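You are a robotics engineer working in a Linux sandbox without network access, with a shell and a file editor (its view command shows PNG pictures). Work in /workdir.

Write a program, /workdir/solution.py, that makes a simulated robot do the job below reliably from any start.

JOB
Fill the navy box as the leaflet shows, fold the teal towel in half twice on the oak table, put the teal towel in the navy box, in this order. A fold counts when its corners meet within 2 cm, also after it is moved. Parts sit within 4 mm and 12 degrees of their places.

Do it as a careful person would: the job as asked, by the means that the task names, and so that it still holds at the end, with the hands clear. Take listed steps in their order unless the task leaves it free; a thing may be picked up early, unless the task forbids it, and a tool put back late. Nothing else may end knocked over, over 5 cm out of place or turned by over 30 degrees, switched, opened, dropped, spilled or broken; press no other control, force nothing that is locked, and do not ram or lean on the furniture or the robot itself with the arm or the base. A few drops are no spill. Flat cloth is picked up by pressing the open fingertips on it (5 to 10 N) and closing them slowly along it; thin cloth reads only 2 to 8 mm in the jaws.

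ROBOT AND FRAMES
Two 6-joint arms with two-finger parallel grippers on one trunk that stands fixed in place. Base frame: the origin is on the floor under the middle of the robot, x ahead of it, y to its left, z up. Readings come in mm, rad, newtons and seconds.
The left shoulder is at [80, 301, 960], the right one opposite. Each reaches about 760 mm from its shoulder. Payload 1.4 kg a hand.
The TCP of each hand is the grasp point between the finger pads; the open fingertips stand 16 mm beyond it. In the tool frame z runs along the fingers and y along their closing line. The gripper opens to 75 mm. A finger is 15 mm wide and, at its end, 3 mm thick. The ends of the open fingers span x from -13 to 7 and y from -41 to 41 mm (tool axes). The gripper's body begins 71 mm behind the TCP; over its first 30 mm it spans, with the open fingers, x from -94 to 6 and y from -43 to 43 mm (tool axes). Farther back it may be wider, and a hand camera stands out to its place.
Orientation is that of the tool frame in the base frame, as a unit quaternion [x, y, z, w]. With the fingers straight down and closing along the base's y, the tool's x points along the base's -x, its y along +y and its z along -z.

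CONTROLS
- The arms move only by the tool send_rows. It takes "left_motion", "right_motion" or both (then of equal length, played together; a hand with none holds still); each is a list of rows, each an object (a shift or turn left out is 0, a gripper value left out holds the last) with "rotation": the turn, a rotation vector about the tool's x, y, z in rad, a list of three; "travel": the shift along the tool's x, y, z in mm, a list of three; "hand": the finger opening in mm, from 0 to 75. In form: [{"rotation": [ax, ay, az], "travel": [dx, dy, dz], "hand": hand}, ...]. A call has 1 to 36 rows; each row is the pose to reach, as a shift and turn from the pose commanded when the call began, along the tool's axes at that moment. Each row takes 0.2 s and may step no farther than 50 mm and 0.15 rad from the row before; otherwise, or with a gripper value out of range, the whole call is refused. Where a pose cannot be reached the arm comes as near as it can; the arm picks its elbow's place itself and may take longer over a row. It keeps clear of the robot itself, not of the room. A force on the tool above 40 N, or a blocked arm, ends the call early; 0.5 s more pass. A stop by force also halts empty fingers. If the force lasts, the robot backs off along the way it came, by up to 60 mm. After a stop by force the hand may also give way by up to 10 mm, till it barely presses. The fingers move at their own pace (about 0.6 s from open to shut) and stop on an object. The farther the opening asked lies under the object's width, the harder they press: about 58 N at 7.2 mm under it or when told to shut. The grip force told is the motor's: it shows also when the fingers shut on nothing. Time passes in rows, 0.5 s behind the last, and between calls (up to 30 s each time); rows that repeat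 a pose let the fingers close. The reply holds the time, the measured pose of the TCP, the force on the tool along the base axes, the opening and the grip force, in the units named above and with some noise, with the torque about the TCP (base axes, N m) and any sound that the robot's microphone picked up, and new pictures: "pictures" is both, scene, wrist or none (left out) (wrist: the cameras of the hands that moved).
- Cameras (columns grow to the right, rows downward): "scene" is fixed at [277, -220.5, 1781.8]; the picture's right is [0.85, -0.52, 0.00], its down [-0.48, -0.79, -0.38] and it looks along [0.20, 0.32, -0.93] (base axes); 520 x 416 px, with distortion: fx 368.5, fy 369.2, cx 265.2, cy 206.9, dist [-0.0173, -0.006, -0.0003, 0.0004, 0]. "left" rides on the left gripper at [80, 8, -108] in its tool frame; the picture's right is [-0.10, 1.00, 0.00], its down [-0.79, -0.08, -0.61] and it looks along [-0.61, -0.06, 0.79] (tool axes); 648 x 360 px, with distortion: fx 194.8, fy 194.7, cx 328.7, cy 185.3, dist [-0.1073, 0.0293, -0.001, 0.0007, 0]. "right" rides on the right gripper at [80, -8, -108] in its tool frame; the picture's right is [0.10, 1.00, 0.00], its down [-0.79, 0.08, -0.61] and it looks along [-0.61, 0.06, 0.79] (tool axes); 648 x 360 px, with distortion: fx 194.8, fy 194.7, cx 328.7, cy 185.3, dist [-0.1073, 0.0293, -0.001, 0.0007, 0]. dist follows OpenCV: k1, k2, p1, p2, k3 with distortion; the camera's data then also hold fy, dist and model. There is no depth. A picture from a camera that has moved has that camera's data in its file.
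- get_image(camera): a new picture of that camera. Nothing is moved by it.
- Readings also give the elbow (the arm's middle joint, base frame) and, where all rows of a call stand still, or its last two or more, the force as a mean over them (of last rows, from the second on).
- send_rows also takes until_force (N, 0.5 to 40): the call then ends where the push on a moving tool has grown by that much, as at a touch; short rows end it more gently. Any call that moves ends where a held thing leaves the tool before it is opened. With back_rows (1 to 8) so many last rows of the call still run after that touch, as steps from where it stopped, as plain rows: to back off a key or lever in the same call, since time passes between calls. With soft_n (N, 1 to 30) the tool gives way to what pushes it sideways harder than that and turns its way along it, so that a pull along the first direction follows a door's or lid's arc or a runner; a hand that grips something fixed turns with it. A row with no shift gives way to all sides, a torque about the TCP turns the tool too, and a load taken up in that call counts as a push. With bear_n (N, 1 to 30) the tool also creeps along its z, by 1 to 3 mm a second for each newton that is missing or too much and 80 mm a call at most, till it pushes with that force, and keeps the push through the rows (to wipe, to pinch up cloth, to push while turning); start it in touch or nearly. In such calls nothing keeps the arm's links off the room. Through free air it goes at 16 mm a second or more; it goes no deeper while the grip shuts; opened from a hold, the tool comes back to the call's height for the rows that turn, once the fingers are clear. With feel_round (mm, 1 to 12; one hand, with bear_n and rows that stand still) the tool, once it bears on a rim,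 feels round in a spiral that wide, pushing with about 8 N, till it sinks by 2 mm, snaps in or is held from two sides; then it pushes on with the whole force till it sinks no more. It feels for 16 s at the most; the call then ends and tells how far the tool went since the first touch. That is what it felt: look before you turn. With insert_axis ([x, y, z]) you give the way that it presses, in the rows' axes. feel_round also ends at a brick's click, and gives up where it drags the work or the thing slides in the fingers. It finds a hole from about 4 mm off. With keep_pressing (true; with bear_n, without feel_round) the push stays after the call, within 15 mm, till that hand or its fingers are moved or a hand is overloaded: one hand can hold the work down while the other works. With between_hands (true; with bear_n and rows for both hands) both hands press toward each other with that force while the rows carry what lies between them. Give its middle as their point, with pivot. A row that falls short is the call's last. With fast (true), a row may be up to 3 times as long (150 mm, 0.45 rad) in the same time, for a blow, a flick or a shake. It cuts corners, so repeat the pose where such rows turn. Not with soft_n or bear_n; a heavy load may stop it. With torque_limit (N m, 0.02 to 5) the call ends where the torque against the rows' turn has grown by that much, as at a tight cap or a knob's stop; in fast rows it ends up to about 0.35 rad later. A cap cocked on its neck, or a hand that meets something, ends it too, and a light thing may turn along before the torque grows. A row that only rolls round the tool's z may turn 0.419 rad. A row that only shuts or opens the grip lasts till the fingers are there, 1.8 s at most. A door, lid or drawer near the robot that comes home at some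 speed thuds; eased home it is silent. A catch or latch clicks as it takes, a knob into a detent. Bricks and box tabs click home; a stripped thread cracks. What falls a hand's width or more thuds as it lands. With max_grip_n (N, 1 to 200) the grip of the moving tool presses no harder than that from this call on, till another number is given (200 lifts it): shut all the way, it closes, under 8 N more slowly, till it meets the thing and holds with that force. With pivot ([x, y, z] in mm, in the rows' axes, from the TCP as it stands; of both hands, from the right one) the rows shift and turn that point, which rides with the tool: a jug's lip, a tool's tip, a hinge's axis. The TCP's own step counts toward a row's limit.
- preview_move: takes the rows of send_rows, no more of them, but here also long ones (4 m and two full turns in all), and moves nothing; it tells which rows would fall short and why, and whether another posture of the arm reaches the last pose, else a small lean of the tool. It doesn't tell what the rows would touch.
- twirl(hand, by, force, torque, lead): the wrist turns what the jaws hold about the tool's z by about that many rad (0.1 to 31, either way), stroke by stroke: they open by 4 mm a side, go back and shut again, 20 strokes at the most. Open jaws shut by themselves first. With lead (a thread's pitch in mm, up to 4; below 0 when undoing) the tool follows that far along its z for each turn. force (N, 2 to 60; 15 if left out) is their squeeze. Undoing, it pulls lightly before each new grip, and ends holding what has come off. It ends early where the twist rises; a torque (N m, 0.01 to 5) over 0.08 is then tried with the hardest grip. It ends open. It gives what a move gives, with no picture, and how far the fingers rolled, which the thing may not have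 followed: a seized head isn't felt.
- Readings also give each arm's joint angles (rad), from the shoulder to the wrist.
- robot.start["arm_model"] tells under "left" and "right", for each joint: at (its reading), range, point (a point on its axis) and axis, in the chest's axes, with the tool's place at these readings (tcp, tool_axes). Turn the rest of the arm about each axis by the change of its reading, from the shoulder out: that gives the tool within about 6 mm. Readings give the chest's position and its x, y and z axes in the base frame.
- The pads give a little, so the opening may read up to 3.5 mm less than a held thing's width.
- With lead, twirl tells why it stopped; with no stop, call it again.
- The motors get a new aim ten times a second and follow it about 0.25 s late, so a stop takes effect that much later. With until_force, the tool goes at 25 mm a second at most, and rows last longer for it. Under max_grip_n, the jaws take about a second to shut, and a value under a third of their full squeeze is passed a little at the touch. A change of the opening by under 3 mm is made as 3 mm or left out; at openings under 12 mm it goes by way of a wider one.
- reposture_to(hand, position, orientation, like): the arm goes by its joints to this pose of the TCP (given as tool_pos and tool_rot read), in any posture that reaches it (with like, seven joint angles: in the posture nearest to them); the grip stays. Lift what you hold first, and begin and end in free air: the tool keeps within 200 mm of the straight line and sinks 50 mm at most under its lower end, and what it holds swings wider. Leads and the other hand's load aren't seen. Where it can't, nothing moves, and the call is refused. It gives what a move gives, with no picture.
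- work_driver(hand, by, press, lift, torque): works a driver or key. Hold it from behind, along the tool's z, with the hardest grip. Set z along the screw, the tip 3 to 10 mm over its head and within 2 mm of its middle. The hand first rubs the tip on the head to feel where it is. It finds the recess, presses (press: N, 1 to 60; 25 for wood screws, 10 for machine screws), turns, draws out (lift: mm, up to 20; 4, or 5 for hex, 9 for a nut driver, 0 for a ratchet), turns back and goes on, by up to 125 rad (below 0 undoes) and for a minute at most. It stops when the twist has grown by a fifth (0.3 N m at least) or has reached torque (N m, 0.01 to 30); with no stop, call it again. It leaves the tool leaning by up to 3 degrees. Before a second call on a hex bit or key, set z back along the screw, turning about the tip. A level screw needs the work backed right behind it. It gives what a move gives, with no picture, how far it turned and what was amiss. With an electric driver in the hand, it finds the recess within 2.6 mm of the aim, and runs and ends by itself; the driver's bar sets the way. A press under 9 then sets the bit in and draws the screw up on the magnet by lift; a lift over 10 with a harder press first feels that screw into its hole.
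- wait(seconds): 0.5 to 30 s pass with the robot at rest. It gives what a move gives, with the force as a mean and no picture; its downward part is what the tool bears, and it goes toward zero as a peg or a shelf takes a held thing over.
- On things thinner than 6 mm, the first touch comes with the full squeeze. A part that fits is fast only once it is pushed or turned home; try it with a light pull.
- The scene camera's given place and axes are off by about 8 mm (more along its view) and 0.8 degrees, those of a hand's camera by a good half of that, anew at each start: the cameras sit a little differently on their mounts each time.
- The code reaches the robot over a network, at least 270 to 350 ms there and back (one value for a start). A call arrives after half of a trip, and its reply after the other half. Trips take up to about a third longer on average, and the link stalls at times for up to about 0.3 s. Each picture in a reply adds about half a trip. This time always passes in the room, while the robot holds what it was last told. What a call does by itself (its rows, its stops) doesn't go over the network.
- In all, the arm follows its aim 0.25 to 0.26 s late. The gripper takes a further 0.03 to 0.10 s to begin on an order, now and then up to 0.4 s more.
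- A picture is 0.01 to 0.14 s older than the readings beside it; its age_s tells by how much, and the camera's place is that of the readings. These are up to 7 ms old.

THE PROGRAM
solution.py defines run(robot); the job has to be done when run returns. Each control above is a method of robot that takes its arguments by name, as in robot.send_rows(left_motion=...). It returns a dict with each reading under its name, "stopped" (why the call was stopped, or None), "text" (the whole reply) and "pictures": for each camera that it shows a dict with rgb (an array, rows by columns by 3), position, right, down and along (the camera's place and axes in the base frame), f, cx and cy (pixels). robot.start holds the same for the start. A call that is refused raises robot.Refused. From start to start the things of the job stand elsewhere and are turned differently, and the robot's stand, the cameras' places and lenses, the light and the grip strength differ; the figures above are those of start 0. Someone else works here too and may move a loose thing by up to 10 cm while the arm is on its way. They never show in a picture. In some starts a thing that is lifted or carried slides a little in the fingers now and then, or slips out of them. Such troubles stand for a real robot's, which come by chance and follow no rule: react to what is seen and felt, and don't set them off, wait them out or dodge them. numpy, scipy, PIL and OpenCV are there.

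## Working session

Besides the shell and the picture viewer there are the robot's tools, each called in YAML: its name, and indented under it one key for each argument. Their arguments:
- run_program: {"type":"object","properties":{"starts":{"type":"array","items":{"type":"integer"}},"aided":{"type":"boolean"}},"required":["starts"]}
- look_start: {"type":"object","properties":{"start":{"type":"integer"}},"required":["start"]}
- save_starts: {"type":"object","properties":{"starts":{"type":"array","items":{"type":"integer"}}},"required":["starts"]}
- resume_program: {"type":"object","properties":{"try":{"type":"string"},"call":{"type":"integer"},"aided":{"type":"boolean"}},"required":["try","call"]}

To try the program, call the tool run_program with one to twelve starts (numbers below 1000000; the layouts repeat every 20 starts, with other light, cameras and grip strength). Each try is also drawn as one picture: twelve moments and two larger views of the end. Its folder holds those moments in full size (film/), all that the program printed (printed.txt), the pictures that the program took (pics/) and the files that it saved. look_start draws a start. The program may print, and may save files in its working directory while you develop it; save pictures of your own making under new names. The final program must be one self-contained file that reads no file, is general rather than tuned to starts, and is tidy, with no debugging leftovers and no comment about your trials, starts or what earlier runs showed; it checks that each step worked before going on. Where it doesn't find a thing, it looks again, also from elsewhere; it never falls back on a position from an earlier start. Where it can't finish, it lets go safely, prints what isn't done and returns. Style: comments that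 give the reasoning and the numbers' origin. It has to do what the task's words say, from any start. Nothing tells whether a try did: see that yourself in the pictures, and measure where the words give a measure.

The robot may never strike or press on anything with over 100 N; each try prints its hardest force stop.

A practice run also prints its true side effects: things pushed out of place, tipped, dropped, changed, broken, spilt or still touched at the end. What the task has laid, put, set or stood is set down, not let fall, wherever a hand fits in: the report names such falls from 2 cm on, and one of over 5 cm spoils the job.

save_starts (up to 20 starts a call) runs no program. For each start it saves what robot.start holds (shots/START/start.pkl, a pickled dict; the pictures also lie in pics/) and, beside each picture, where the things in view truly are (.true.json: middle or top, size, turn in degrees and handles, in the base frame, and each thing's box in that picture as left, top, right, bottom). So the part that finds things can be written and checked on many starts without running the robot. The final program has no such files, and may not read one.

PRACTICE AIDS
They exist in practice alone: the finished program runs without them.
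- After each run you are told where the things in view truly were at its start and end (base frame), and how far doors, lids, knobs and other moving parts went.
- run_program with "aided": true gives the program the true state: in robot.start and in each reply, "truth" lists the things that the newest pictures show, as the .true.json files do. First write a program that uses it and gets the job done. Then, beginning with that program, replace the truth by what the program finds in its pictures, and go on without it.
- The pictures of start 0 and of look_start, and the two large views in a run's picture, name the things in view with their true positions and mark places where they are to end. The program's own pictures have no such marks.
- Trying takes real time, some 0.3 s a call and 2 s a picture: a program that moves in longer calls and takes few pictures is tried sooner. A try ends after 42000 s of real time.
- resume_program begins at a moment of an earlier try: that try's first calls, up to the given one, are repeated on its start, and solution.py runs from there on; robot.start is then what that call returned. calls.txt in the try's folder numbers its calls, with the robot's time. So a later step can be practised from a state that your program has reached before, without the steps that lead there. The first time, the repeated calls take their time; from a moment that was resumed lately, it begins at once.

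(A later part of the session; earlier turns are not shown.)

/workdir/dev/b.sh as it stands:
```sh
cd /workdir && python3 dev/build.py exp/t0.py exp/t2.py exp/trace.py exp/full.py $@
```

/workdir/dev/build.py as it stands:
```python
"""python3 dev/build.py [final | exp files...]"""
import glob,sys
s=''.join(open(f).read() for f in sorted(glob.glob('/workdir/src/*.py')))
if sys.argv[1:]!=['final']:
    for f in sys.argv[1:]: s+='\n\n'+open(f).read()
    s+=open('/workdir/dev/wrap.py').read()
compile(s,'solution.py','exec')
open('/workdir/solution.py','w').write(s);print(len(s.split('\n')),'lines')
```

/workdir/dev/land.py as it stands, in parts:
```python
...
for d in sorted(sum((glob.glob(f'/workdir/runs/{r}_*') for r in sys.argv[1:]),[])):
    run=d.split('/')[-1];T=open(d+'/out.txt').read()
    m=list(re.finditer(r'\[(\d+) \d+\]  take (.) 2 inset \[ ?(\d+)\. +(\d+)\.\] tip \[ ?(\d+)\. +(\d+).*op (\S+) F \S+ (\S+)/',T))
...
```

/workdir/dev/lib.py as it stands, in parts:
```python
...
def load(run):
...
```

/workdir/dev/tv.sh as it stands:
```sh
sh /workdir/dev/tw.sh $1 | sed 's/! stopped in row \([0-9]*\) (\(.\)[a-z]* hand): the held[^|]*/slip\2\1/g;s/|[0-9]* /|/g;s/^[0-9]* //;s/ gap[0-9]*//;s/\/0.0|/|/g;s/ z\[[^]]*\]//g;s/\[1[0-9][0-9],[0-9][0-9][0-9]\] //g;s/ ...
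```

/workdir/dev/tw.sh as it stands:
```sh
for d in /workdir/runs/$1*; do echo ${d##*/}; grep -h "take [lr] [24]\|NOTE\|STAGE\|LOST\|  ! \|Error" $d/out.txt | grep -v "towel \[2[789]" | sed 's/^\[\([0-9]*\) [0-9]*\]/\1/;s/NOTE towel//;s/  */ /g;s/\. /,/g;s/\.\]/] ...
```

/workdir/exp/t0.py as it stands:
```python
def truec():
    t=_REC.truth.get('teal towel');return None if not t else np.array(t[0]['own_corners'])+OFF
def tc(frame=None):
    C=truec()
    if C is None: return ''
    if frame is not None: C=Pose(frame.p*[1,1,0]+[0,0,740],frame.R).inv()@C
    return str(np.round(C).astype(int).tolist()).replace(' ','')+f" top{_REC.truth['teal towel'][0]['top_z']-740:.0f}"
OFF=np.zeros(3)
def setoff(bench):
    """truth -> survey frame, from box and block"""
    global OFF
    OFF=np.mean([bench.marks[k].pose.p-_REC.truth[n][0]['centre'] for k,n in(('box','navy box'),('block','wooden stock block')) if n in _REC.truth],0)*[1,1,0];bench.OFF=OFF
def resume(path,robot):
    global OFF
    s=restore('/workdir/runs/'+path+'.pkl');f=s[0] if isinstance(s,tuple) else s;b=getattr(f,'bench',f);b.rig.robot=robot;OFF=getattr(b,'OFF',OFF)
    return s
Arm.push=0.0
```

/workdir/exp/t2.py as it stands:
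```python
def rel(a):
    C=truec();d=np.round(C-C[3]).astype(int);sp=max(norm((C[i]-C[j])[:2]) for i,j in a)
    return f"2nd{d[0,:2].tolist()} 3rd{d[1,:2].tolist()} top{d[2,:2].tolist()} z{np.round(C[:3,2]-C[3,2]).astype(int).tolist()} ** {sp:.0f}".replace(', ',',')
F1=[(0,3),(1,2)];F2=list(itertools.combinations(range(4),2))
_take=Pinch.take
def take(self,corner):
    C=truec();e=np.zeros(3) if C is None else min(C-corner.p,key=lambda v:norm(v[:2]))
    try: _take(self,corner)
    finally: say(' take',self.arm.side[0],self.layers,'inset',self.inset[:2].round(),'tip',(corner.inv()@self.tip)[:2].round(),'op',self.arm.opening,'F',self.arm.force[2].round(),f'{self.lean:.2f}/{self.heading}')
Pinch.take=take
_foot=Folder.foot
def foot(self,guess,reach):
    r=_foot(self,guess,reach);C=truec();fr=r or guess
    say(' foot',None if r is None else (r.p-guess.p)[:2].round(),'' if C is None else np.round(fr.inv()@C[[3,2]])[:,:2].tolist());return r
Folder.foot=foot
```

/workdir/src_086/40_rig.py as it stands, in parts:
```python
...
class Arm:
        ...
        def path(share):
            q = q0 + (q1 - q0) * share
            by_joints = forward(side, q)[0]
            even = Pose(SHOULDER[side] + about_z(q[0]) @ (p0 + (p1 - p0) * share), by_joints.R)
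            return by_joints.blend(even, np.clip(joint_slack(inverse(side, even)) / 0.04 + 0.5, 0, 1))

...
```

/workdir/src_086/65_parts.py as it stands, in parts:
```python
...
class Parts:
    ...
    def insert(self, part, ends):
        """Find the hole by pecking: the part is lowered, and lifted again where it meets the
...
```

```bash
cd /workdir && grep -H "held thing\|the held" runs/*/out.txt | sed 's/runs\///;s/\/out.txt//;s/   ! stopped in row//' | cut -c1-60 | awk '{printf "%s | ", $0} END {print ""}' | sed 's/: the held[^|]*//g;s/ hand)//g;s/_start/_/g'; cat src/70_block.py | grep -v '^$'
```

```text
004_12:lift left t 40.7 cmd [312.2 281.4 784.3] err [ - | 008_3:[69 120] 9 (left| 010_3:[34 64] 3 (left| 011_3:[35 66] 7 (left| 013_3:[39 78] 8 (right| 017_3:[59 113] 15 (right| 028_1:[196 368] 5 (right| 030_3:[35 77] 9 (left| 030_7:[40 89] 9 (left| 041_19:[80 168] 15 (right| 043_2:[38 87] 3 (left| 044_3:[37 77] 3 (left| 044_3:[134 246] 12 (left| 044_9:[60 109] 9 (left| 047_0:[358 704] 12 (right| 047_1:[63 127] 3 (left| 047_17:[326 648] 15 (left| 047_17:[340 684] 15 (left| 058_1:[56 116] 7 (left| 058_1:[274 512] 9 (left| 058_3:[345 659] 3 (left| 067_14:[308 606] 14 (left| 068_0:[38 83] 3 (left| 071_7:[194 411] 3 (left| 078_47:[249 524] 14 (right| 078_50:[314 619] 14 (left| 079_41:[377 731] 1 (left| 079_52:[53 98] 6 (left| 079_57:[316 586] 15 (left| 079_59:[324 629] 15 (left| 079_60:[322 594] 15 (left| 080_62:[52 101] 5 (left| 080_66:[327 634] 14 (left| 080_72:[275 524] 9 (left| 081_62:[119 227] 14 (left| 081_66:[131 248] 15 (left| 081_68:[101 181] 14 (left| 082_42:[116 219] 13 (left| 082_57:[133 246] 16 (left| 082_64:[140 248] 13 (left| 083_65:[85 148] 9 (left| 084_67:[122 241] 12 (right| 084_71:[62 115] 3 (left| 085_42:[81 146] 3 (left| 085_57:[76 140] 3 (left|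 088_117:[132 243] 12 (left| 088_137:[129 244] 12 (left| 
# ---------------------------------------------------------------- the block
class Carrier:
    """No arm reaches both the block and the box. So one arm carries the block to the open
    towel, where the other reaches it, and puts it back when it is empty."""
    OPENING = 44.0  # one finger in the middle cup, the other outside: 22 mm of wood between
    def __init__(self, bench):
        self.bench = bench
        self.home = None  # where the block stood before it was first taken
        self.parts = PARTS  # those that it has yet to deliver
    @property
    def arm(self):
        return self.bench.fetcher
    def grasp(self, *places):
        """The lean needed to hold the block at all these places, and the tool's pose on it."""
        for lean in np.radians([0, 6, -6, 12, 18, 24]):
            grasp = holding(np.array([2.0 + 8 * lean, 59.0, 9.5]), hand_axes(0, lean), FINGERTIP)
            if all(self.arm.slack((place @ grasp).raised(lift)) > REACH_MARGIN + 0.03
                   for place in places for lift in (0, 45)):
                return abs(lean), grasp
        return math.inf, None
    def effort(self, place):
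        """How hard it is to empty the block at this place."""
        bench = self.bench
        cost = 0.0
        for part in self.parts:
            cost += part.plan(bench.filler, place, bench.box)[0] / (2 if part.flat else 8)
            if cost == math.inf:
                return cost
        return cost + min(sum(ball_axes(arm, place @ cup)[0] for arm in (bench.filler, bench.fetcher))
                          for cup in BLOCK_CUPS[:2]) / 2
    def balls_in_way(self, goal):
        """The balls that the block would strike on its way, and one that fills its middle cup."""
        block = self.bench.block
        def in_way(ball):
            if within(block.inv() @ ball, 0, BLOCK_SIZE[:2]):
                return norm((ball - block @ BLOCK_CUPS[1])[:2]) < 16
            return any(box_distance(ball, block.blend(goal, share), -BLOCK_SIZE / 2, BLOCK_SIZE * [0.5, 0.5, 3])
                       < BALL_R + 6 for share in np.linspace(0.1, 1, 10))
        return [colour for colour, ball in self.bench.balls.items() if in_way(ball)]
    def station(self):
        """The best place for the block: well on the towel and clear of the box."""
        bench = self.bench
        corners = BLOCK_SIZE * [[0.5, 0.5, 0], [0.5, -0.5, 0], [-0.5, 0.5, 0], [-0.5, -0.5, 0]]
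        best = (math.inf, None)
        for swing, x, y in itertools.product(np.radians([0, -20, 20, -40, 40]), (-25, 0, -50, 25, -75, -95),
                                             range(-100, 101, 25)):
            place = Pose(bench.towel @ [x, y, LAYER], about_z(bench.box.yaw + swing))
            if np.abs(bench.box.inv() @ (place @ corners))[:, 1].min() < BOX_SIZE[1] / 2 + 30:
                continue
            cost = 0.3 * abs(swing) + 0.003 * abs(x + 25) + 0.5 * len(self.balls_in_way(place))
            # The block may land 15 mm off; if that could put a part out of reach, it costs more.
            farther = place.shifted(about_z(bench.filler.bearing(place.p)) @ [15, 0, 0])
            for more in (lambda: self.grasp(bench.block, place)[0], lambda: self.effort(place),
                         lambda: 0.6 * (self.effort(farther) == math.inf)):
                cost += more() if cost < best[0] else 0.0
            if cost < best[0]:
                best = (cost, place)
        if best[1] is None:
            raise Trouble("no place for the block is within reach of both arms")
        return best[1]
    def held(self):
        return 19 < self.arm.opening < 30
    def carry(self, goal):
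        """One go at carrying the block; wherever it ends, it is set down and let go."""
        bench, arm = self.bench, self.arm
        def above(block):
            grasp = self.grasp(block, goal)[1]
            if grasp is None:
                raise Trouble("the block stands out of reach")
            return (block @ grasp).raised(45)
        _, here, hover = bench.visit(arm, "block", above, self.OPENING)
        if here is None:
            return
        self.home = self.home or bench.block
        taken = hover.raised(-45)
        arm.move(taken.raised(20), 14)
        arm.settle(taken.raised(20), 1.5, 9)
        if not arm.approach(taken, 5, 2.5):
            arm.move(taken.raised(45), 12)
            return
        arm.grip(0, max_grip_n=200)
        # It is carried just clear of the towel's edge, so that a slip does no harm.
        start, hold = bench.block, arm.pose.inv() @ here
        reached = start
        for share in (0, 0, 0.3, 0.65, 1):
            pose = start.blend(goal, share).at_height(TABLE_Z + 19) @ hold.inv()
            if not (self.held() and arm.move(pose, 22 if share else 7, 0)):
                break
            reached = start.blend(goal, share)
            arm.settle(pose, 3.0)
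            hold = self.in_hand(hold)
        else:
            arm.move(goal.raised(7) @ hold.inv(), 6)
            arm.settle(goal.raised(7) @ hold.inv(), 3.0)
        if self.held():
            # As the table takes the weight, the droop goes out of the arm. Wood on wood strikes
            # hard, so this is done at 12 mm a second.
            reached = bench.landmark("block", arm.pose @ hold).pose
            arm.droop = np.zeros(6)
            arm.play(arm.line(inverse(arm.side, arm.aim), arm.row(reached @ hold.inv()), 2.5), 0)
        arm.droop = np.zeros(6)
        arm.grip(self.OPENING)
        arm.move(arm.pose.raised(45), 12)
        bench.marks["block"] = bench.landmark("block", reached)
        for colour, ball in bench.balls.items():
            if within(start.inv() @ ball, 0, BLOCK_SIZE[:2]):
                bench.balls[colour] = bench.block @ (start.inv() @ ball)
        if bench.watch(arm, "block")[1] is None:
            bench.find_again("block")
    def in_hand(self, hold):
        """The block tips a little in the fingers; see how it now hangs from the tool."""
        view = self.arm.look()
        sighting = Landmark(block_edges, view.tool @ hold).spot(view, 6, 3)
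        return view.tool.inv() @ view.pose @ sighting[0].inv() if sighting else hold
    def move_to(self, goal, close_enough):
        for _ in range(7):
            in_way = self.balls_in_way(goal)
            if in_way:
                Balls(self.bench).stow(in_way[0])
                continue
            self.carry(goal)
            gap = self.bench.block.twist_to(goal)
            if norm(gap[3:5]) < close_enough and abs(gap[2]) < 0.12:
                return
        raise Trouble("the block could not be carried")
    def bring(self):
        if self.effort(self.bench.block) > 1.5:
            self.move_to(self.station(), 15)
    def serve(self, part):
        """Bring the block again if it has come to stand where the part cannot be reached."""
        if part.plan(self.bench.filler, self.bench.block, self.bench.box)[1] is None:
            self.parts = PARTS[PARTS.index(part):]
            self.bring()
    def put_aside(self, bed):
        """Take the block off the towel, to its home or beyond: the hands need 5 cm between it
        and the towel's end, where that is to be folded."""
        bench = self.bench
        home = self.home or bench.block
        lack = TOWEL_SIZE[1] / 2 + 50 - (bed.inv() @ home @ (BLOCK_SIZE * grid(1, 1) / 2))[:, 1].min()
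        places = [home.shifted(bed.R @ [x, share * max(lack, 0), 0]) for share in (1, 0.6, 0) for x in (0, -25, -50)]
        place = next((place for place in places if self.grasp(bench.block, place)[1]), home)
        if norm(place.p - bench.block.p) > 15:
            self.move_to(place, 15)
    def put_back(self):
        if self.home is not None:
            self.move_to(self.home, 12)
```

```bash
cd /workdir && cat exp/full.py && sh dev/b.sh
```

```text
_steps=steps
def steps(bench,carrier):
    def wrap(w,s):
        def g():
            try: s()
            except Trouble as e: say('NOTE',w,e);raise
            if w=='look round' and _REC.truth: setoff(bench)
            tag={'look round':'look','bring the block within reach':'block','box the white ball':'balls','box ball marker':'parts','clear the towel':'filled'}.get(w)
            if tag: checkpoint(tag,(bench,carrier))
        return w,g
    return [wrap(*x) for x in _steps(bench,carrier)]
_find=Folder.find
def find(f):
    _find(f);C=truec();k=getattr(f,'k',0);f.k=k+1;ex=''
    if C is not None:
        if f.size[1]>300: ex=f'L{np.round(C[0]-C[3])[:2]} R{np.round(C[1]-C[2])[:2]} gap{(f.bench.box.inv()@C[1:3])[:,1].min()-125:.0f}' if f.size[0]<200 else ''
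        else: ex=rel(F2)+(f' bay{(f.bench.box.inv()@f.frame.p-BAY_MIDDLE)[:2].round()}' if f.boxed() else '')
    say('NOTE towel',f.size.round(),ex);checkpoint(f't{k}',f)
Folder.find=find
_pd=Folder.put_down
def pd(f):
    if f.pinches: say('NOTE put_down',[p.arm.opening for p in f.pinches])
    _pd(f)
Folder.put_down=pd
2579 lines
```

run_program:
  starts: [200,201,202,203,204,205,206,207,208,209,210,211]
  aided: true

```text
start 200: the program ran to its end; ended at 704 s after 369 calls; force stops 0; side effects: none; picture: runs/089_start200/film.png
truly, at the start (base frame, mm): white gift ball middle [735.0, 385.0, 761.0], turned 12.0 degrees; yellow gift ball middle [394.0, 487.0, 761.0], turned -163.0 degrees; pink gift ball middle [489.0, 522.0, 761.0], turned -95.0 degrees; orange golf tee middle [384.0, 335.0, 781.0], turned -91.0 degrees; orange golf tee middle [419.0, 336.0, 781.0], turned -91.0 degrees; orange golf tee middle [455.0, 335.0, 781.0], turned -91.0 degrees; orange golf tee middle [491.0, 335.0, 781.0], turned -91.0 degrees; silver pitch repairer middle [539.0, 333.0, 782.0], turned -91.0 degrees; red ball marker middle [589.0, 333.0, 766.0], turned -91.0 degrees; teal towel middle [502.0, 53.0, 743.0], its own corners [[360.0, 252.0, 743.0], [357.0, -129.0, 743.0], [635.0, -141.0, 743.0], [638.0, 240.0, 745.0]], 100% lying open; oak table top [690.0, 50.0, 740.0], turned -90.0 degrees; navy box top [611.0, -285.0, 746.0], turned -90.0 degrees; wooden stock block middle [491.0, 372.0, 751.0], turned -91.0 degrees; navy box middle [550.0, -285.0, 757.0], turned -90.0 degrees
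truly, at the end (base frame, mm): white gift ball middle [477.0, -210.0, 777.0], turned -124.0 degrees; yellow gift ball middle [477.0, -285.0, 777.0], turned 29.0 degrees; pink gift ball middle [477.0, -360.0, 777.0], turned 90.0 degrees; orange golf tee middle [419.0, -275.0, 781.0], turned -122.0 degrees; orange golf tee middle [418.0, -245.0, 781.0], turned -117.0 degrees; orange golf tee middle [419.0, -212.0, 781.0], turned -109.0 degrees; orange golf tee middle [418.0, -182.0, 781.0], turned -103.0 degrees; silver pitch repairer middle [418.0, -317.0, 782.0], turned -91.0 degrees; red ball marker middle [417.0, -371.0, 766.0], turned -90.0 degrees; teal towel middle [610.0, -295.0, 759.0], its own corners [[525.0, -218.0, 755.0], [529.0, -218.0, 767.0], [533.0, -220.0, 772.0], [529.0, -226.0, 749.0]], 27% lying open; oak table top [690.0, 50.0, 740.0], turned -90.0 degrees; navy box top [611.0, -285.0, 746.0], turned -90.0 degrees; wooden stock block middle [486.0, 373.0, 751.0], turned -90.0 degrees; navy box middle [550.0, -285.0, 757.0], turned -90.0 degrees
Done.

start 201: the program ran to its end; ended at 741 s after 383 calls; force stops 0; side effects: none; picture: runs/089_start201/film.png
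truly, at the start (base frame, mm): white gift ball middle [305.0, 432.0, 761.0], turned 110.0 degrees; yellow gift ball middle [629.0, 479.0, 761.0], turned 8.0 degrees; pink gift ball middle [480.0, 465.0, 773.0], turned -180.0 degrees; orange golf tee middle [369.0, 395.0, 781.0], turned -90.0 degrees; orange golf tee middle [404.0, 396.0, 781.0], turned -90.0 degrees; orange golf tee middle [440.0, 396.0, 781.0], turned -90.0 degrees; orange golf tee middle [476.0, 396.0, 781.0], turned -90.0 degrees; silver pitch repairer middle [524.0, 395.0, 782.0], turned -90.0 degrees; red ball marker middle [574.0, 395.0, 766.0], turned -90.0 degrees; teal towel middle [525.0, 139.0, 743.0], its own corners [[379.0, 335.0, 743.0], [383.0, -45.0, 743.0], [662.0, -53.0, 743.0], [658.0, 328.0, 745.0]], 100% lying open; oak table top [640.0, 100.0, 740.0], turned -90.0 degrees; navy box top [561.0, -235.0, 746.0], turned -90.0 degrees; navy box middle [500.0, -235.0, 757.0], turned -90.0 degrees; wooden stock block middle [475.0, 432.0, 751.0], turned -90.0 degrees
truly, at the end (base frame, mm): white gift ball middle [427.0, -160.0, 777.0], turned -38.0 degrees; yellow gift ball middle [427.0, -235.0, 777.0], turned -140.0 degrees; pink gift ball middle [427.0, -310.0, 777.0], turned 98.0 degrees; orange golf tee middle [369.0, -224.0, 781.0], turned -126.0 degrees; orange golf tee middle [369.0, -193.0, 781.0], turned -118.0 degrees; orange golf tee middle [369.0, -162.0, 781.0], turned -110.0 degrees; orange golf tee middle [368.0, -131.0, 781.0], turned -105.0 degrees; silver pitch repairer middle [368.0, -267.0, 782.0], turned -90.0 degrees; red ball marker middle [368.0, -321.0, 766.0], turned -88.0 degrees; teal towel middle [565.0, -245.0, 759.0], its own corners [[491.0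, -152.0, 756.0], [505.0, -152.0, 766.0], [503.0, -164.0, 768.0], [494.0, -157.0, 749.0]], 26% lying open; oak table top [640.0, 100.0, 740.0], turned -90.0 degrees; navy box top [561.0, -235.0, 746.0], turned -90.0 degrees; wooden stock block middle [472.0, 436.0, 751.0], turned -90.0 degrees; navy box middle [500.0, -235.0, 757.0], turned -90.0 degrees
Done.

start 202: the program ran to its end; ended at 733 s after 368 calls; force stops 0; side effects: none; picture: runs/089_start202/film.png
truly, at the start (base frame, mm): white gift ball middle [267.0, 434.0, 761.0], turned -61.0 degrees; yellow gift ball middle [591.0, 507.0, 761.0], turned -176.0 degrees; pink gift ball middle [338.0, 549.0, 761.0], turned 150.0 degrees; orange golf tee middle [350.0, 322.0, 781.0], turned -92.0 degrees; orange golf tee middle [386.0, 322.0, 781.0], turned -92.0 degrees; orange golf tee middle [421.0, 321.0, 781.0], turned -92.0 degrees; orange golf tee middle [458.0, 319.0, 781.0], turned -92.0 degrees; silver pitch repairer middle [505.0, 317.0, 782.0], turned -92.0 degrees; red ball marker middle [556.0, 316.0, 766.0], turned -92.0 degrees; teal towel middle [381.0, 89.0, 743.0], its own corners [[245.0, 293.0, 743.0], [230.0, -88.0, 743.0], [508.0, -109.0, 743.0], [523.0, 271.0, 745.0]], 100% lying open; oak table top [540.0, 50.0, 740.0], turned -90.0 degrees; navy box top [461.0, -285.0, 746.0], turned -90.0 degrees; navy box middle [400.0, -285.0, 757.0], turned -90.0 degrees; wooden stock block middle [457.0, 356.0, 751.0], turned -92.0 degrees
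truly, at the end (base frame, mm): white gift ball middle [327.0, -210.0, 777.0], turned 127.0 degrees; yellow gift ball middle [327.0, -285.0, 777.0], turned 41.0 degrees; pink gift ball middle [327.0, -360.0, 777.0], turned -43.0 degrees; orange golf tee middle [268.0, -275.0, 781.0], turned -82.0 degrees; orange golf tee middle [268.0, -244.0, 781.0], turned -130.0 degrees; orange golf tee middle [268.0, -213.0, 781.0], turned -122.0 degrees; orange golf tee middle [268.0, -182.0, 781.0], turned -111.0 degrees; silver pitch repairer middle [268.0, -318.0, 782.0], turned -90.0 degrees; red ball marker middle [267.0, -371.0, 766.0], turned -90.0 degrees; teal towel middle [461.0, -292.0, 758.0], its own corners [[395.0, -198.0, 754.0], [384.0, -207.0, 763.0], [386.0, -213.0, 771.0], [396.0, -210.0, 749.0]], 27% lying open; oak table top [540.0, 50.0, 740.0], turned -90.0 degrees; navy box top [461.0, -285.0, 746.0], turned -90.0 degrees; navy box middle [400.0, -285.0, 757.0], turned -90.0 degrees; wooden stock block middle [457.0, 358.0, 751.0], turned -92.0 degrees
Done.

start 203: the program ran to its end; ended at 719 s after 382 calls; force stops 0; side effects: none; picture: runs/089_start203/film.png
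truly, at the start (base frame, mm): white gift ball middle [634.0, 341.0, 761.0], turned -126.0 degrees; yellow gift ball middle [635.0, 433.0, 761.0], turned 81.0 degrees; pink gift ball middle [538.0, 486.0, 761.0], turned 173.0 degrees; orange golf tee middle [349.0, 337.0, 781.0], turned -92.0 degrees; orange golf tee middle [384.0, 337.0, 781.0], turned -92.0 degrees; orange golf tee middle [420.0, 335.0, 781.0], turned -92.0 degrees; orange golf tee middle [456.0, 334.0, 781.0], turned -92.0 degrees; silver pitch repairer middle [504.0, 331.0, 782.0], turned -92.0 degrees; red ball marker middle [554.0, 329.0, 766.0], turned -92.0 degrees; teal towel middle [476.0, 81.0, 743.0], its own corners [[322.0, 271.0, 743.0], [342.0, -109.0, 743.0], [620.0, -105.0, 743.0], [601.0, 275.0, 745.0]], 100% lying open; oak table top [640.0, 50.0, 740.0], turned -90.0 degrees; navy box top [561.0, -285.0, 746.0], turned -90.0 degrees; wooden stock block middle [457.0, 370.0, 751.0], turned -92.0 degrees; navy box middle [500.0, -285.0, 757.0], turned -90.0 degrees
truly, at the end (base frame, mm): white gift ball middle [427.0, -210.0, 777.0], turned 102.0 degrees; yellow gift ball middle [427.0, -285.0, 777.0], turned -68.0 degrees; pink gift ball middle [427.0, -360.0, 777.0], turned 1.0 degrees; orange golf tee middle [369.0, -276.0, 781.0], turned -129.0 degrees; orange golf tee middle [369.0, -245.0, 781.0], turned -122.0 degrees; orange golf tee middle [368.0, -214.0, 781.0], turned -113.0 degrees; orange golf tee middle [369.0, -181.0, 781.0], turned -105.0 degrees; silver pitch repairer middle [368.0, -317.0, 782.0], turned -90.0 degrees; red ball marker middle [367.0, -373.0, 766.0], turned -90.0 degrees; teal towel middle [566.0, -293.0, 759.0], its own corners [[491.0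, -203.0, 754.0], [497.0, -204.0, 766.0], [503.0, -204.0, 772.0], [497.0, -215.0, 749.0]], 27% lying open; oak table top [640.0, 50.0, 740.0], turned -90.0 degrees; navy box top [561.0, -285.0, 746.0], turned -90.0 degrees; wooden stock block middle [458.0, 370.0, 751.0], turned -92.0 degrees; navy box middle [500.0, -285.0, 757.0], turned -90.0 degrees
Done.

start 204: the program ran to its end; ended at 734 s after 381 calls; force stops 0; side effects: none; picture: runs/089_start204/film.png
truly, at the start (base frame, mm): white gift ball middle [363.0, 558.0, 761.0], turned 81.0 degrees; yellow gift ball middle [232.0, 397.0, 761.0], turned -93.0 degrees; pink gift ball middle [465.0, 548.0, 761.0], turned 68.0 degrees; orange golf tee middle [297.0, 391.0, 781.0], turned -98.0 degrees; orange golf tee middle [332.0, 387.0, 781.0], turned -98.0 degrees; orange golf tee middle [368.0, 383.0, 781.0], turned -98.0 degrees; orange golf tee middle [403.0, 378.0, 781.0], turned -98.0 degrees; silver pitch repairer middle [451.0, 370.0, 782.0], turned -98.0 degrees; red ball marker middle [500.0, 364.0, 766.0], turned -98.0 degrees; teal towel middle [363.0, 115.0, 743.0], its own corners [[207.0, 303.0, 743.0], [231.0, -76.0, 743.0], [510.0, -69.0, 743.0], [485.0, 311.0, 745.0]], 100% lying open; oak table top [540.0, 100.0, 740.0], turned -90.0 degrees; navy box top [461.0, -235.0, 746.0], turned -90.0 degrees; navy box middle [400.0, -235.0, 757.0], turned -90.0 degrees; wooden stock block middle [407.0, 414.0, 751.0], turned -98.0 degrees; leaflet middle [702.0, 101.0, 873.0], turned -86.0 degrees
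truly, at the end (base frame, mm): white gift ball middle [327.0, -160.0, 777.0], turned -118.0 degrees; yellow gift ball middle [327.0, -235.0, 777.0], turned 115.0 degrees; pink gift ball middle [327.0, -310.0, 777.0], turned -104.0 degrees; orange golf tee middle [268.0, -225.0, 781.0], turned -82.0 degrees; orange golf tee middle [268.0, -194.0, 781.0], turned -123.0 degrees; orange golf tee middle [269.0, -162.0, 781.0], turned -114.0 degrees; orange golf tee middle [269.0, -131.0, 781.0], turned -106.0 degrees; silver pitch repairer middle [267.0, -267.0, 782.0], turned -90.0 degrees; red ball marker middle [267.0, -321.0, 766.0], turned -90.0 degrees; teal towel middle [467.0, -244.0, 759.0], its own corners [[395.0, -153.0, 754.0], [396.0, -159.0, 766.0], [400.0, -162.0, 772.0], [400.0, -161.0, 749.0]], 27% lying open; oak table top [540.0, 100.0, 740.0], turned -90.0 degrees; navy box top [461.0, -235.0, 746.0], turned -90.0 degrees; wooden stock block middle [406.0, 417.0, 751.0], turned -97.0 degrees; navy box middle [400.0, -235.0, 757.0], turned -90.0 degrees
Done.

start 205: the program ran to its end; ended at 730 s after 375 calls; force stops 0; side effects: none; picture: runs/089_start205/film.png
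truly, at the start (base frame, mm): white gift ball middle [637.0, 289.0, 761.0], turned -104.0 degrees; yellow gift ball middle [678.0, 412.0, 761.0], turned -31.0 degrees; pink gift ball middle [405.0, 460.0, 761.0], turned -106.0 degrees; orange golf tee middle [369.0, 295.0, 781.0], turned -90.0 degrees; orange golf tee middle [404.0, 296.0, 781.0], turned -90.0 degrees; orange golf tee middle [440.0, 296.0, 781.0], turned -90.0 degrees; orange golf tee middle [476.0, 296.0, 781.0], turned -90.0 degrees; silver pitch repairer middle [524.0, 295.0, 782.0], turned -90.0 degrees; red ball marker middle [574.0, 295.0, 766.0], turned -90.0 degrees; teal towel middle [528.0, 9.0, 743.0], its own corners [[384.0, 207.0, 743.0], [385.0, -174.0, 743.0], [663.0, -183.0, 743.0], [662.0, 197.0, 745.0]], 100% lying open; oak table top [640.0, 0.0, 740.0], turned -90.0 degrees; navy box top [561.0, -335.0, 746.0], turned -90.0 degrees; wooden stock block middle [475.0, 332.0, 751.0], turned -90.0 degrees; navy box middle [500.0, -335.0, 757.0], turned -90.0 degrees
truly, at the end (base frame, mm): white gift ball middle [427.0, -260.0, 777.0], turned 116.0 degrees; yellow gift ball middle [427.0, -335.0, 777.0], turned 178.0 degrees; pink gift ball middle [427.0, -410.0, 777.0], turned 69.0 degrees; orange golf tee middle [369.0, -326.0, 781.0], turned -137.0 degrees; orange golf tee middle [367.0, -293.0, 781.0], turned -130.0 degrees; orange golf tee middle [368.0, -263.0, 781.0], turned -121.0 degrees; orange golf tee middle [369.0, -231.0, 781.0], turned -109.0 degrees; silver pitch repairer middle [367.0, -367.0, 782.0], turned -90.0 degrees; red ball marker middle [368.0, -421.0, 766.0], turned -90.0 degrees; teal towel middle [550.0, -342.0, 759.0], its own corners [[469.0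, -257.0, 755.0], [472.0, -260.0, 765.0], [472.0, -274.0, 772.0], [475.0, -265.0, 749.0]], 27% lying open; oak table top [640.0, 0.0, 740.0], turned -90.0 degrees; navy box top [561.0, -335.0, 746.0], turned -90.0 degrees; navy box middle [500.0, -335.0, 757.0], turned -90.0 degrees; wooden stock block middle [475.0, 335.0, 751.0], turned -90.0 degrees
Done.

start 206: the program ran to its end; ended at 748 s after 373 calls; force stops 0; side effects: none; picture: runs/089_start206/film.png
truly, at the start (base frame, mm): white gift ball middle [732.0, 383.0, 761.0], turned -121.0 degrees; yellow gift ball middle [488.0, 523.0, 761.0], turned -53.0 degrees; pink gift ball middle [414.0, 453.0, 761.0], turned 97.0 degrees; orange golf tee middle [369.0, 295.0, 781.0], turned -90.0 degrees; orange golf tee middle [404.0, 296.0, 781.0], turned -90.0 degrees; orange golf tee middle [440.0, 296.0, 781.0], turned -90.0 degrees; orange golf tee middle [476.0, 296.0, 781.0], turned -90.0 degrees; silver pitch repairer middle [524.0, 295.0, 782.0], turned -90.0 degrees; red ball marker middle [574.0, 295.0, 766.0], turned -90.0 degrees; teal towel middle [514.0, 6.0, 743.0], its own corners [[382.0, 212.0, 743.0], [360.0, -168.0, 743.0], [637.0, -194.0, 743.0], [659.0, 185.0, 745.0]], 100% lying open; oak table top [640.0, 0.0, 740.0], turned -90.0 degrees; navy box top [561.0, -335.0, 746.0], turned -90.0 degrees; wooden stock block middle [475.0, 332.0, 751.0], turned -90.0 degrees; navy box middle [500.0, -335.0, 757.0], turned -90.0 degrees
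truly, at the end (base frame, mm): white gift ball middle [427.0, -260.0, 777.0], turned 101.0 degrees; yellow gift ball middle [427.0, -335.0, 777.0], turned 147.0 degrees; pink gift ball middle [426.0, -410.0, 777.0], turned -85.0 degrees; orange golf tee middle [368.0, -326.0, 781.0], turned -136.0 degrees; orange golf tee middle [369.0, -294.0, 781.0], turned -127.0 degrees; orange golf tee middle [369.0, -262.0, 781.0], turned -118.0 degrees; orange golf tee middle [369.0, -231.0, 781.0], turned -108.0 degrees; silver pitch repairer middle [368.0, -368.0, 782.0], turned -90.0 degrees; red ball marker middle [367.0, -423.0, 766.0], turned -90.0 degrees; teal towel middle [556.0, -344.0, 759.0], its own corners [[478.0, -256.0, 754.0], [479.0, -259.0, 766.0], [479.0, -271.0, 772.0], [486.0, -266.0, 749.0]], 27% lying open; oak table top [640.0, 0.0, 740.0], turned -90.0 degrees; navy box top [561.0, -335.0, 746.0], turned -90.0 degrees; navy box middle [500.0, -335.0, 757.0], turned -90.0 degrees; wooden stock block middle [473.0, 334.0, 751.0], turned -90.0 degrees
Done.

start 207: the program ran to its end; ended at 640 s after 314 calls; force stops 0; side effects: none; picture: runs/089_start207/film.png
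truly, at the start (base frame, mm): white gift ball middle [679.0, 74.0, 761.0], turned -90.0 degrees; yellow gift ball middle [656.0, -32.0, 761.0], turned 56.0 degrees; pink gift ball middle [439.0, 84.0, 761.0], turned -15.0 degrees; orange golf tee middle [280.0, -72.0, 781.0], turned -88.0 degrees; orange golf tee middle [315.0, -70.0, 781.0], turned -88.0 degrees; orange golf tee middle [351.0, -68.0, 781.0], turned -88.0 degrees; orange golf tee middle [387.0, -67.0, 781.0], turned -88.0 degrees; silver pitch repairer middle [435.0, -65.0, 782.0], turned -88.0 degrees; red ball marker middle [485.0, -63.0, 766.0], turned -88.0 degrees; teal towel middle [435.0, -338.0, 743.0], its own corners [[302.0, -132.0, 743.0], [282.0, -512.0, 743.0], [559.0, -538.0, 743.0], [580.0, -158.0, 745.0]], 100% lying open; oak table top [590.0, -350.0, 740.0], turned -90.0 degrees; navy box top [511.0, -685.0, 746.0], turned -90.0 degrees; wooden stock block middle [384.0, -30.0, 751.0], turned -88.0 degrees
truly, at the end (base frame, mm): white gift ball middle [377.0, -610.0, 777.0], turned -159.0 degrees; yellow gift ball middle [377.0, -685.0, 777.0], turned 64.0 degrees; pink gift ball middle [377.0, -760.0, 777.0], turned -87.0 degrees; orange golf tee middle [317.0, -674.0, 781.0], turned -161.0 degrees; orange golf tee middle [317.0, -643.0, 781.0], turned 176.0 degrees; orange golf tee middle [318.0, -613.0, 781.0], turned -178.0 degrees; orange golf tee middle [318.0, -582.0, 781.0], turned -171.0 degrees; silver pitch repairer middle [318.0, -717.0, 782.0], turned 90.0 degrees; red ball marker middle [318.0, -773.0, 766.0], turned -90.0 degrees; teal towel middle [508.0, -696.0, 759.0], its own corners [[424.0, -617.0, 755.0], [426.0, -617.0, 766.0], [429.0, -622.0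, 772.0], [429.0, -626.0, 749.0]], 27% lying open; oak table top [590.0, -350.0, 740.0], turned -90.0 degrees; navy box top [511.0, -685.0, 746.0], turned -90.0 degrees; navy box middle [450.0, -685.0, 757.0], turned -90.0 degrees
Done.

start 208: the program ran to its end; ended at 729 s after 369 calls; force stops 0; side effects: none; picture: runs/089_start208/film.png
truly, at the start (base frame, mm): white gift ball middle [649.0, 503.0, 761.0], turned -113.0 degrees; yellow gift ball middle [612.0, 366.0, 761.0], turned -71.0 degrees; pink gift ball middle [415.0, 590.0, 761.0], turned 15.0 degrees; orange golf tee middle [315.0, 341.0, 781.0], turned -90.0 degrees; orange golf tee middle [350.0, 342.0, 781.0], turned -90.0 degrees; orange golf tee middle [386.0, 342.0, 781.0], turned -90.0 degrees; orange golf tee middle [422.0, 342.0, 781.0], turned -90.0 degrees; silver pitch repairer middle [470.0, 341.0, 782.0], turned -90.0 degrees; red ball marker middle [520.0, 341.0, 766.0], turned -90.0 degrees; teal towel middle [506.0, 89.0, 743.0], its own corners [[352.0, 279.0, 743.0], [372.0, -101.0, 743.0], [651.0, -96.0, 743.0], [630.0, 284.0, 745.0]], 100% lying open; oak table top [590.0, 50.0, 740.0], turned -90.0 degrees; navy box top [511.0, -285.0, 746.0], turned -90.0 degrees; navy box middle [450.0, -285.0, 757.0], turned -90.0 degrees; wooden stock block middle [421.0, 379.0, 751.0], turned -90.0 degrees
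truly, at the end (base frame, mm): white gift ball middle [377.0, -210.0, 777.0], turned 65.0 degrees; yellow gift ball middle [377.0, -285.0, 777.0], turned 146.0 degrees; pink gift ball middle [377.0, -360.0, 777.0], turned -175.0 degrees; orange golf tee middle [318.0, -274.0, 781.0], turned -130.0 degrees; orange golf tee middle [318.0, -244.0, 781.0], turned -121.0 degrees; orange golf tee middle [318.0, -213.0, 781.0], turned -108.0 degrees; orange golf tee middle [316.0, -181.0, 781.0], turned -105.0 degrees; silver pitch repairer middle [318.0, -318.0, 782.0], turned -90.0 degrees; red ball marker middle [318.0, -371.0, 766.0], turned -90.0 degrees; teal towel middle [507.0, -293.0, 759.0], its own corners [[431.0, -205.0, 754.0], [433.0, -207.0, 765.0], [434.0, -214.0, 769.0], [437.0, -217.0, 749.0]], 27% lying open; oak table top [590.0, 50.0, 740.0], turned -90.0 degrees; navy box top [511.0, -285.0, 746.0], turned -90.0 degrees; wooden stock block middle [422.0, 378.0, 751.0], turned -90.0 degrees; navy box middle [450.0, -285.0, 757.0], turned -90.0 degrees
Done.

start 209: the program ran to its end; ended at 751 s after 400 calls; force stops 0; side effects: none; picture: runs/089_start209/film.png
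truly, at the start (base frame, mm): white gift ball middle [271.0, 455.0, 761.0], turned -138.0 degrees; yellow gift ball middle [720.0, 427.0, 761.0], turned 55.0 degrees; pink gift ball middle [629.0, 578.0, 761.0], turned 149.0 degrees; orange golf tee middle [325.0, 369.0, 781.0], turned -88.0 degrees; orange golf tee middle [360.0, 371.0, 781.0], turned -88.0 degrees; orange golf tee middle [396.0, 373.0, 781.0], turned -88.0 degrees; orange golf tee middle [432.0, 374.0, 781.0], turned -88.0 degrees; silver pitch repairer middle [480.0, 375.0, 782.0], turned -88.0 degrees; red ball marker middle [530.0, 377.0, 766.0], turned -88.0 degrees; teal towel middle [406.0, 129.0, 743.0], its own corners [[248.0, 315.0, 743.0], [277.0, -64.0, 743.0], [555.0, -53.0, 743.0], [526.0, 326.0, 745.0]], 100% lying open; oak table top [590.0, 100.0, 740.0], turned -90.0 degrees; navy box top [511.0, -235.0, 746.0], turned -90.0 degrees; wooden stock block middle [429.0, 411.0, 751.0], turned -88.0 degrees; navy box middle [450.0, -235.0, 757.0], turned -90.0 degrees
truly, at the end (base frame, mm): white gift ball middle [377.0, -160.0, 777.0], turned -101.0 degrees; yellow gift ball middle [377.0, -235.0, 777.0], turned -81.0 degrees; pink gift ball middle [377.0, -310.0, 777.0], turned -34.0 degrees; orange golf tee middle [318.0, -225.0, 781.0], turned -125.0 degrees; orange golf tee middle [317.0, -195.0, 781.0], turned -114.0 degrees; orange golf tee middle [318.0, -163.0, 781.0], turned -108.0 degrees; orange golf tee middle [317.0, -133.0, 781.0], turned -99.0 degrees; silver pitch repairer middle [317.0, -267.0, 782.0], turned -90.0 degrees; red ball marker middle [318.0, -322.0, 766.0], turned -90.0 degrees; teal towel middle [524.0, -247.0, 759.0], its own corners [[472.0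, -147.0, 754.0], [463.0, -151.0, 764.0], [464.0, -153.0, 771.0], [469.0, -158.0, 749.0]], 27% lying open; oak table top [590.0, 100.0, 740.0], turned -90.0 degrees; navy box top [511.0, -235.0, 746.0], turned -90.0 degrees; wooden stock block middle [429.0, 414.0, 751.0], turned -88.0 degrees; navy box middle [450.0, -235.0, 757.0], turned -90.0 degrees
Done.

start 210: the program ran to its end; ended at 707 s after 368 calls; force stops 0; side effects: none; picture: runs/089_start210/film.png
truly, at the start (base frame, mm): white gift ball middle [520.0, 449.0, 761.0], turned -154.0 degrees; yellow gift ball middle [711.0, 340.0, 761.0], turned -168.0 degrees; pink gift ball middle [628.0, 257.0, 761.0], turned -13.0 degrees; orange golf tee middle [351.0, 289.0, 781.0], turned -92.0 degrees; orange golf tee middle [387.0, 290.0, 781.0], turned -92.0 degrees; orange golf tee middle [423.0, 288.0, 781.0], turned -92.0 degrees; orange golf tee middle [459.0, 287.0, 781.0], turned -92.0 degrees; silver pitch repairer middle [506.0, 285.0, 782.0], turned -92.0 degrees; red ball marker middle [557.0, 283.0, 766.0], turned -92.0 degrees; teal towel middle [558.0, 37.0, 743.0], its own corners [[421.0, 239.0, 743.0], [409.0, -141.0, 743.0], [686.0, -160.0, 743.0], [699.0, 220.0, 745.0]], 100% lying open; oak table top [640.0, 0.0, 740.0], turned -90.0 degrees; navy box top [561.0, -335.0, 746.0], turned -90.0 degrees; wooden stock block middle [458.0, 324.0, 751.0], turned -92.0 degrees; navy box middle [500.0, -335.0, 757.0], turned -90.0 degrees
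truly, at the end (base frame, mm): white gift ball middle [427.0, -260.0, 777.0], turned 176.0 degrees; yellow gift ball middle [427.0, -335.0, 777.0], turned -169.0 degrees; pink gift ball middle [427.0, -410.0, 777.0], turned -41.0 degrees; orange golf tee middle [369.0, -324.0, 781.0], turned -162.0 degrees; orange golf tee middle [369.0, -295.0, 781.0], turned -145.0 degrees; orange golf tee middle [367.0, -264.0, 781.0], turned -145.0 degrees; orange golf tee middle [367.0, -233.0, 781.0], turned -131.0 degrees; silver pitch repairer middle [367.0, -368.0, 782.0], turned -90.0 degrees; red ball marker middle [367.0, -421.0, 766.0], turned -90.0 degrees; teal towel middle [569.0, -344.0, 759.0], its own corners [[510.0, -249.0, 755.0], [509.0, -249.0, 765.0], [509.0, -250.0, 771.0], [512.0, -258.0, 749.0]], 26% lying open; oak table top [640.0, 0.0, 740.0], turned -90.0 degrees; navy box top [561.0, -335.0, 746.0], turned -90.0 degrees; navy box middle [500.0, -335.0, 757.0], turned -90.0 degrees; wooden stock block middle [456.0, 327.0, 751.0], turned -92.0 degrees
Done.

start 211: the program ran to its end; ended at 726 s after 390 calls; force stops 0; side effects: none; picture: runs/089_start211/film.png
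truly, at the start (base frame, mm): white gift ball middle [678.0, 444.0, 761.0], turned 19.0 degrees; yellow gift ball middle [605.0, 315.0, 761.0], turned 119.0 degrees; pink gift ball middle [340.0, 525.0, 761.0], turned 150.0 degrees; orange golf tee middle [319.0, 345.0, 781.0], turned -90.0 degrees; orange golf tee middle [354.0, 346.0, 781.0], turned -90.0 degrees; orange golf tee middle [390.0, 346.0, 781.0], turned -90.0 degrees; orange golf tee middle [426.0, 346.0, 781.0], turned -90.0 degrees; silver pitch repairer middle [474.0, 345.0, 782.0], turned -90.0 degrees; red ball marker middle [524.0, 345.0, 766.0], turned -90.0 degrees; teal towel middle [451.0, 53.0, 743.0], its own corners [[308.0, 251.0, 743.0], [307.0, -129.0, 743.0], [585.0, -140.0, 743.0], [586.0, 240.0, 745.0]], 100% lying open; oak table top [590.0, 50.0, 740.0], turned -90.0 degrees; navy box top [511.0, -285.0, 746.0], turned -90.0 degrees; wooden stock block middle [425.0, 382.0, 751.0], turned -90.0 degrees; navy box middle [450.0, -285.0, 757.0], turned -90.0 degrees
truly, at the end (base frame, mm): white gift ball middle [377.0, -210.0, 777.0], turned -127.0 degrees; yellow gift ball middle [377.0, -285.0, 777.0], turned -25.0 degrees; pink gift ball middle [377.0, -360.0, 777.0], turned -49.0 degrees; orange golf tee middle [318.0, -275.0, 781.0], turned -111.0 degrees; orange golf tee middle [318.0, -245.0, 781.0], turned 171.0 degrees; orange golf tee middle [319.0, -213.0, 781.0], turned -91.0 degrees; silver pitch repairer middle [317.0, -317.0, 782.0], turned -90.0 degrees; red ball marker middle [318.0, -371.0, 766.0], turned -90.0 degrees; teal towel middle [500.0, -293.0, 759.0], its own corners [[420.0, -210.0, 754.0], [418.0, -214.0, 766.0], [421.0, -220.0, 773.0], [428.0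, -220.0, 749.0]], 27% lying open; oak table top [590.0, 50.0, 740.0], turned -90.0 degrees; navy box top [511.0, -285.0, 746.0], turned -90.0 degrees; wooden stock block middle [422.0, 385.0, 751.0], turned -90.0 degrees; navy box middle [450.0, -285.0, 757.0], turned -90.0 degrees
Done.
```

```bash
cd /workdir && sh dev/tv.sh 089
```

```text
089_200	L[0,9] R[-9,14]|l 2 [42,47] [47,35] op 7.8 0.45|[0,8][9,7][15,5] ** 16|r 4 [66,42] [78,47] op 8.8 0.50|[-4,8][0,8][4,6] ** 9|
089_201	L[ 0,12] R[-10,13]|l 2 [46,47] [46,37] op 5.3 0.25|[-1,12][12,6][15,-10] ** 27|r 4 [68,42] [72,48] op 8.5 0.35|[-3,5][11,5][9,-7] ** 17|
089_202	L[ 1,12] R[-5,15]|l 2 [42,47] [48,39] op 6.9 0.20|[2,12][-7,2][0,2] ** 13|r 4 [67,42] [71,41] op 8.3 0.20|[-1,12][-12,3][-10,-3] ** 17|
089_203	L[-2,11] R[-8,14]|l 2 [42,46] [46,40] op 6.0 0.20|[-2,11][7,11][14,8] ** 16|r 4 [68,42] [71,47] op 9.0 0.40|[-6,12][0,11][6,11] ** 13|
089_204	! None ["left hand out of reach, approached as far as the arm can: row 1 (row 1: the arm would meet the robot's body; short by |! None ["left hand out of reach, approached as far as the arm can: row 1 (row 1: the arm would meet the robot's body; short by |L[2,6] R[-4,13]|l 2 [43,46] [48,37] op 7.1 0.20|[4,8][4,0][9,-6] ** 15|r 4 [67,42] [71,47] op 8.2 0.40|[-5,8][-4,2][0,-1] ** 10|
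089_205	L[ 0,10] R[-4,13]|l 2 [43,48] [46,36] op 7.3 0.20|[-2,9][5,7][8,1] ** 13|r 4 [66,43] [76,51] op 8.5 0.25|[-6,8][-3,5][-3,-9] ** 17|
089_206	L[-4,7] R[-6,11]|l 2 [44,47] [47,38] op 6.6 0.20|[-5,8][0,7][4,3] ** 10|r 4 [68,42] [78,46] op 8.6 0.25|[-8,10][-7,7][-7,-5] ** 15|
089_207	L[-1,10] R[-9,16]|r 2 [43,48] [47,39] op 7.2 0.20|[-1,9][6,8][12,5] ** 14|r 4 [68,43] [78,47] op 9.9 0.20|[-5,9][-3,9][0,4] ** 10|
089_208	L[ 1,10] R[-9,13]|l 2 [43,45] [45,38] op 6.7 0.20|[0,11][3,9][12,7] ** 14|r 4 [67,44] [74,55] op 9.3 0.20|[-6,12][-4,10][-3,3] ** 13|
089_209	L[ 1,11] R[-6,14]|l 2 [42,46] [46,36] op 6.9 0.20|[1,12][-3,7][2,5] ** 12|r 4 [71,41] [70,42] op 8.6 0.20|[3,11][-6,7][-5,5] ** 11|
089_210	L[-1,11] R[-4,15]|slipl12|l 2 [45,47] [49,37] op 6.4 0.35|[-1,12][4,10][8,6] ** 12|r 4 [69,40] [72,44] op 8.5 0.35|[-2,9][-3,9][-3,8] ** 9|
089_211	slipl7|L[-5,10] R[-8,13]|slipl12|l 2 [42,47] [47,38] op 7.0 0.20|[-5,9][-2,5][4,-1] ** 13|r 4 [68,42] [74,41] op 8.7 0.20|[-8,10][-10,6][-7,0] ** 13|
```

```bash
cd /workdir && python3 - <<'E'
import sys;sys.path.insert(0,'dev')
from lib import *
L=load('089_start211')
for n,name,kw,r in L[-70:]:
    if name=='get_image':
        T=[np.round(t['centre']).astype(int).tolist() for t in r.get('truth',[]) if 'tee' in t['name']]
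        if T: print(n,list(r['pictures']),T)
E
grep -B2 -A3 "held thing" runs/089_start211/out.txt | cut -c1-170
```

```text
322 ['left'] [[318, -275, 781], [318, -244, 781], [319, -213, 781], [318, -183, 781]]
323 ['right'] [[318, -275, 781], [318, -244, 781], [319, -213, 781], [318, -183, 781]]
325 ['left'] [[318, -275, 781], [318, -244, 781], [319, -213, 781], [318, -183, 781]]
326 ['right'] [[318, -275, 781], [318, -244, 781], [319, -213, 781], [318, -183, 781]]
332 ['left'] [[318, -275, 781], [318, -244, 781], [319, -213, 781], [318, -183, 781]]
334 ['left'] [[318, -275, 781], [318, -244, 781], [319, -213, 781], [318, -183, 781]]
342 ['left'] [[318, -275, 781], [318, -244, 781], [319, -213, 781], [318, -183, 781]]
348 ['left'] [[318, -275, 781], [318, -244, 781], [319, -213, 781], [318, -183, 781]]
352 ['right'] [[318, -275, 781], [318, -244, 781], [319, -213, 781], [318, -183, 781]]
359 ['right'] [[318, -275, 781], [318, -244, 781], [319, -213, 781], [318, -183, 781]]
361 ['right'] [[318, -275, 781], [318, -244, 781], [319, -213, 781], [318, -183, 781]]
366 ['right'] [[318, -275, 781], [318, -245, 781], [319, -213, 781], [318, -183, 781]]
369 ['left'] [[318, -275, 781], [318, -245, 781], [319, -213, 781], [318, -183, 781]]
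375 ['left'] [[318, -275, 781], [318, -245, 781], [319, -213, 781], [318, -183, 781]]
378 ['left'] [[318, -275, 781], [318, -245, 781], [319, -213, 781], [318, -183, 781]]
380 ['left'] [[318, -275, 781], [318, -245, 781], [319, -213, 781], [318, -183, 781]]
382 ['left'] [[318, -275, 781], [318, -245, 781], [319, -213, 781], [318, -183, 781]]
384 ['left'] [[318, -275, 781], [318, -245, 781], [319, -213, 781], [318, -183, 781]]
389 ['left'] [[318, -275, 781], [318, -245, 781], [319, -213, 781], [318, -183, 781]]
[55 103] Carrier.in_hand (P[  1.  -57.4  25.2]y179.6) -> P[  0.4 -59.4  25.9]y179.7 T[426.0, 382.0, 767.0]t1z[754.0, 780.0] droop[ 1. -2. 12.] z784
[57 104] Carrier.in_hand (P[  0.4 -59.4  25.9]y179.7) -> P[  0.4 -59.4  25.9]y179.7 T[426.0, 384.0, 767.0]t1z[755.0, 780.0] droop[ 1. -2. 12.] z784
[58 107]   ! stopped in row 7 (left hand): the held thing left the tool; the commanded pose is now the measured one []
[61 110] Carrier.carry (P[421.5 -49.1 746. ]y0.0) -> None T[424.0, 273.0, 754.0]t2z[740.0, 768.0] droop[0. 0. 0.] z834
[63 115] Arm.anchor () -> None 
[66 119] Arm.approach (P[424.5 331.2 766.3]y179.8,5,2.50) -> True [-0.4, -0.3, 0.7] [0.3 0.7 0. ] droop[0.0, 0.0, 0.0]
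--
[332 609] NOTE towel [146. 382.] L[-5. 10.] R[-8. 13.] gap116
[332 609] checkpoint t1
[339 623]   ! stopped in row 12 (left hand): the held thing left the tool; the commanded pose is now the measured one []
[340 629]  take l 2 inset [42. 47.] tip [47. 38.] op 7.0 F 7.0 0.20/0.0
[347 647] Arm.anchor () -> None 
[348 647] NOTE towel [134. 185.] 2nd[-5,9] 3rd[-2,5] top[4,-1] z[4,19,26] ** 13
```

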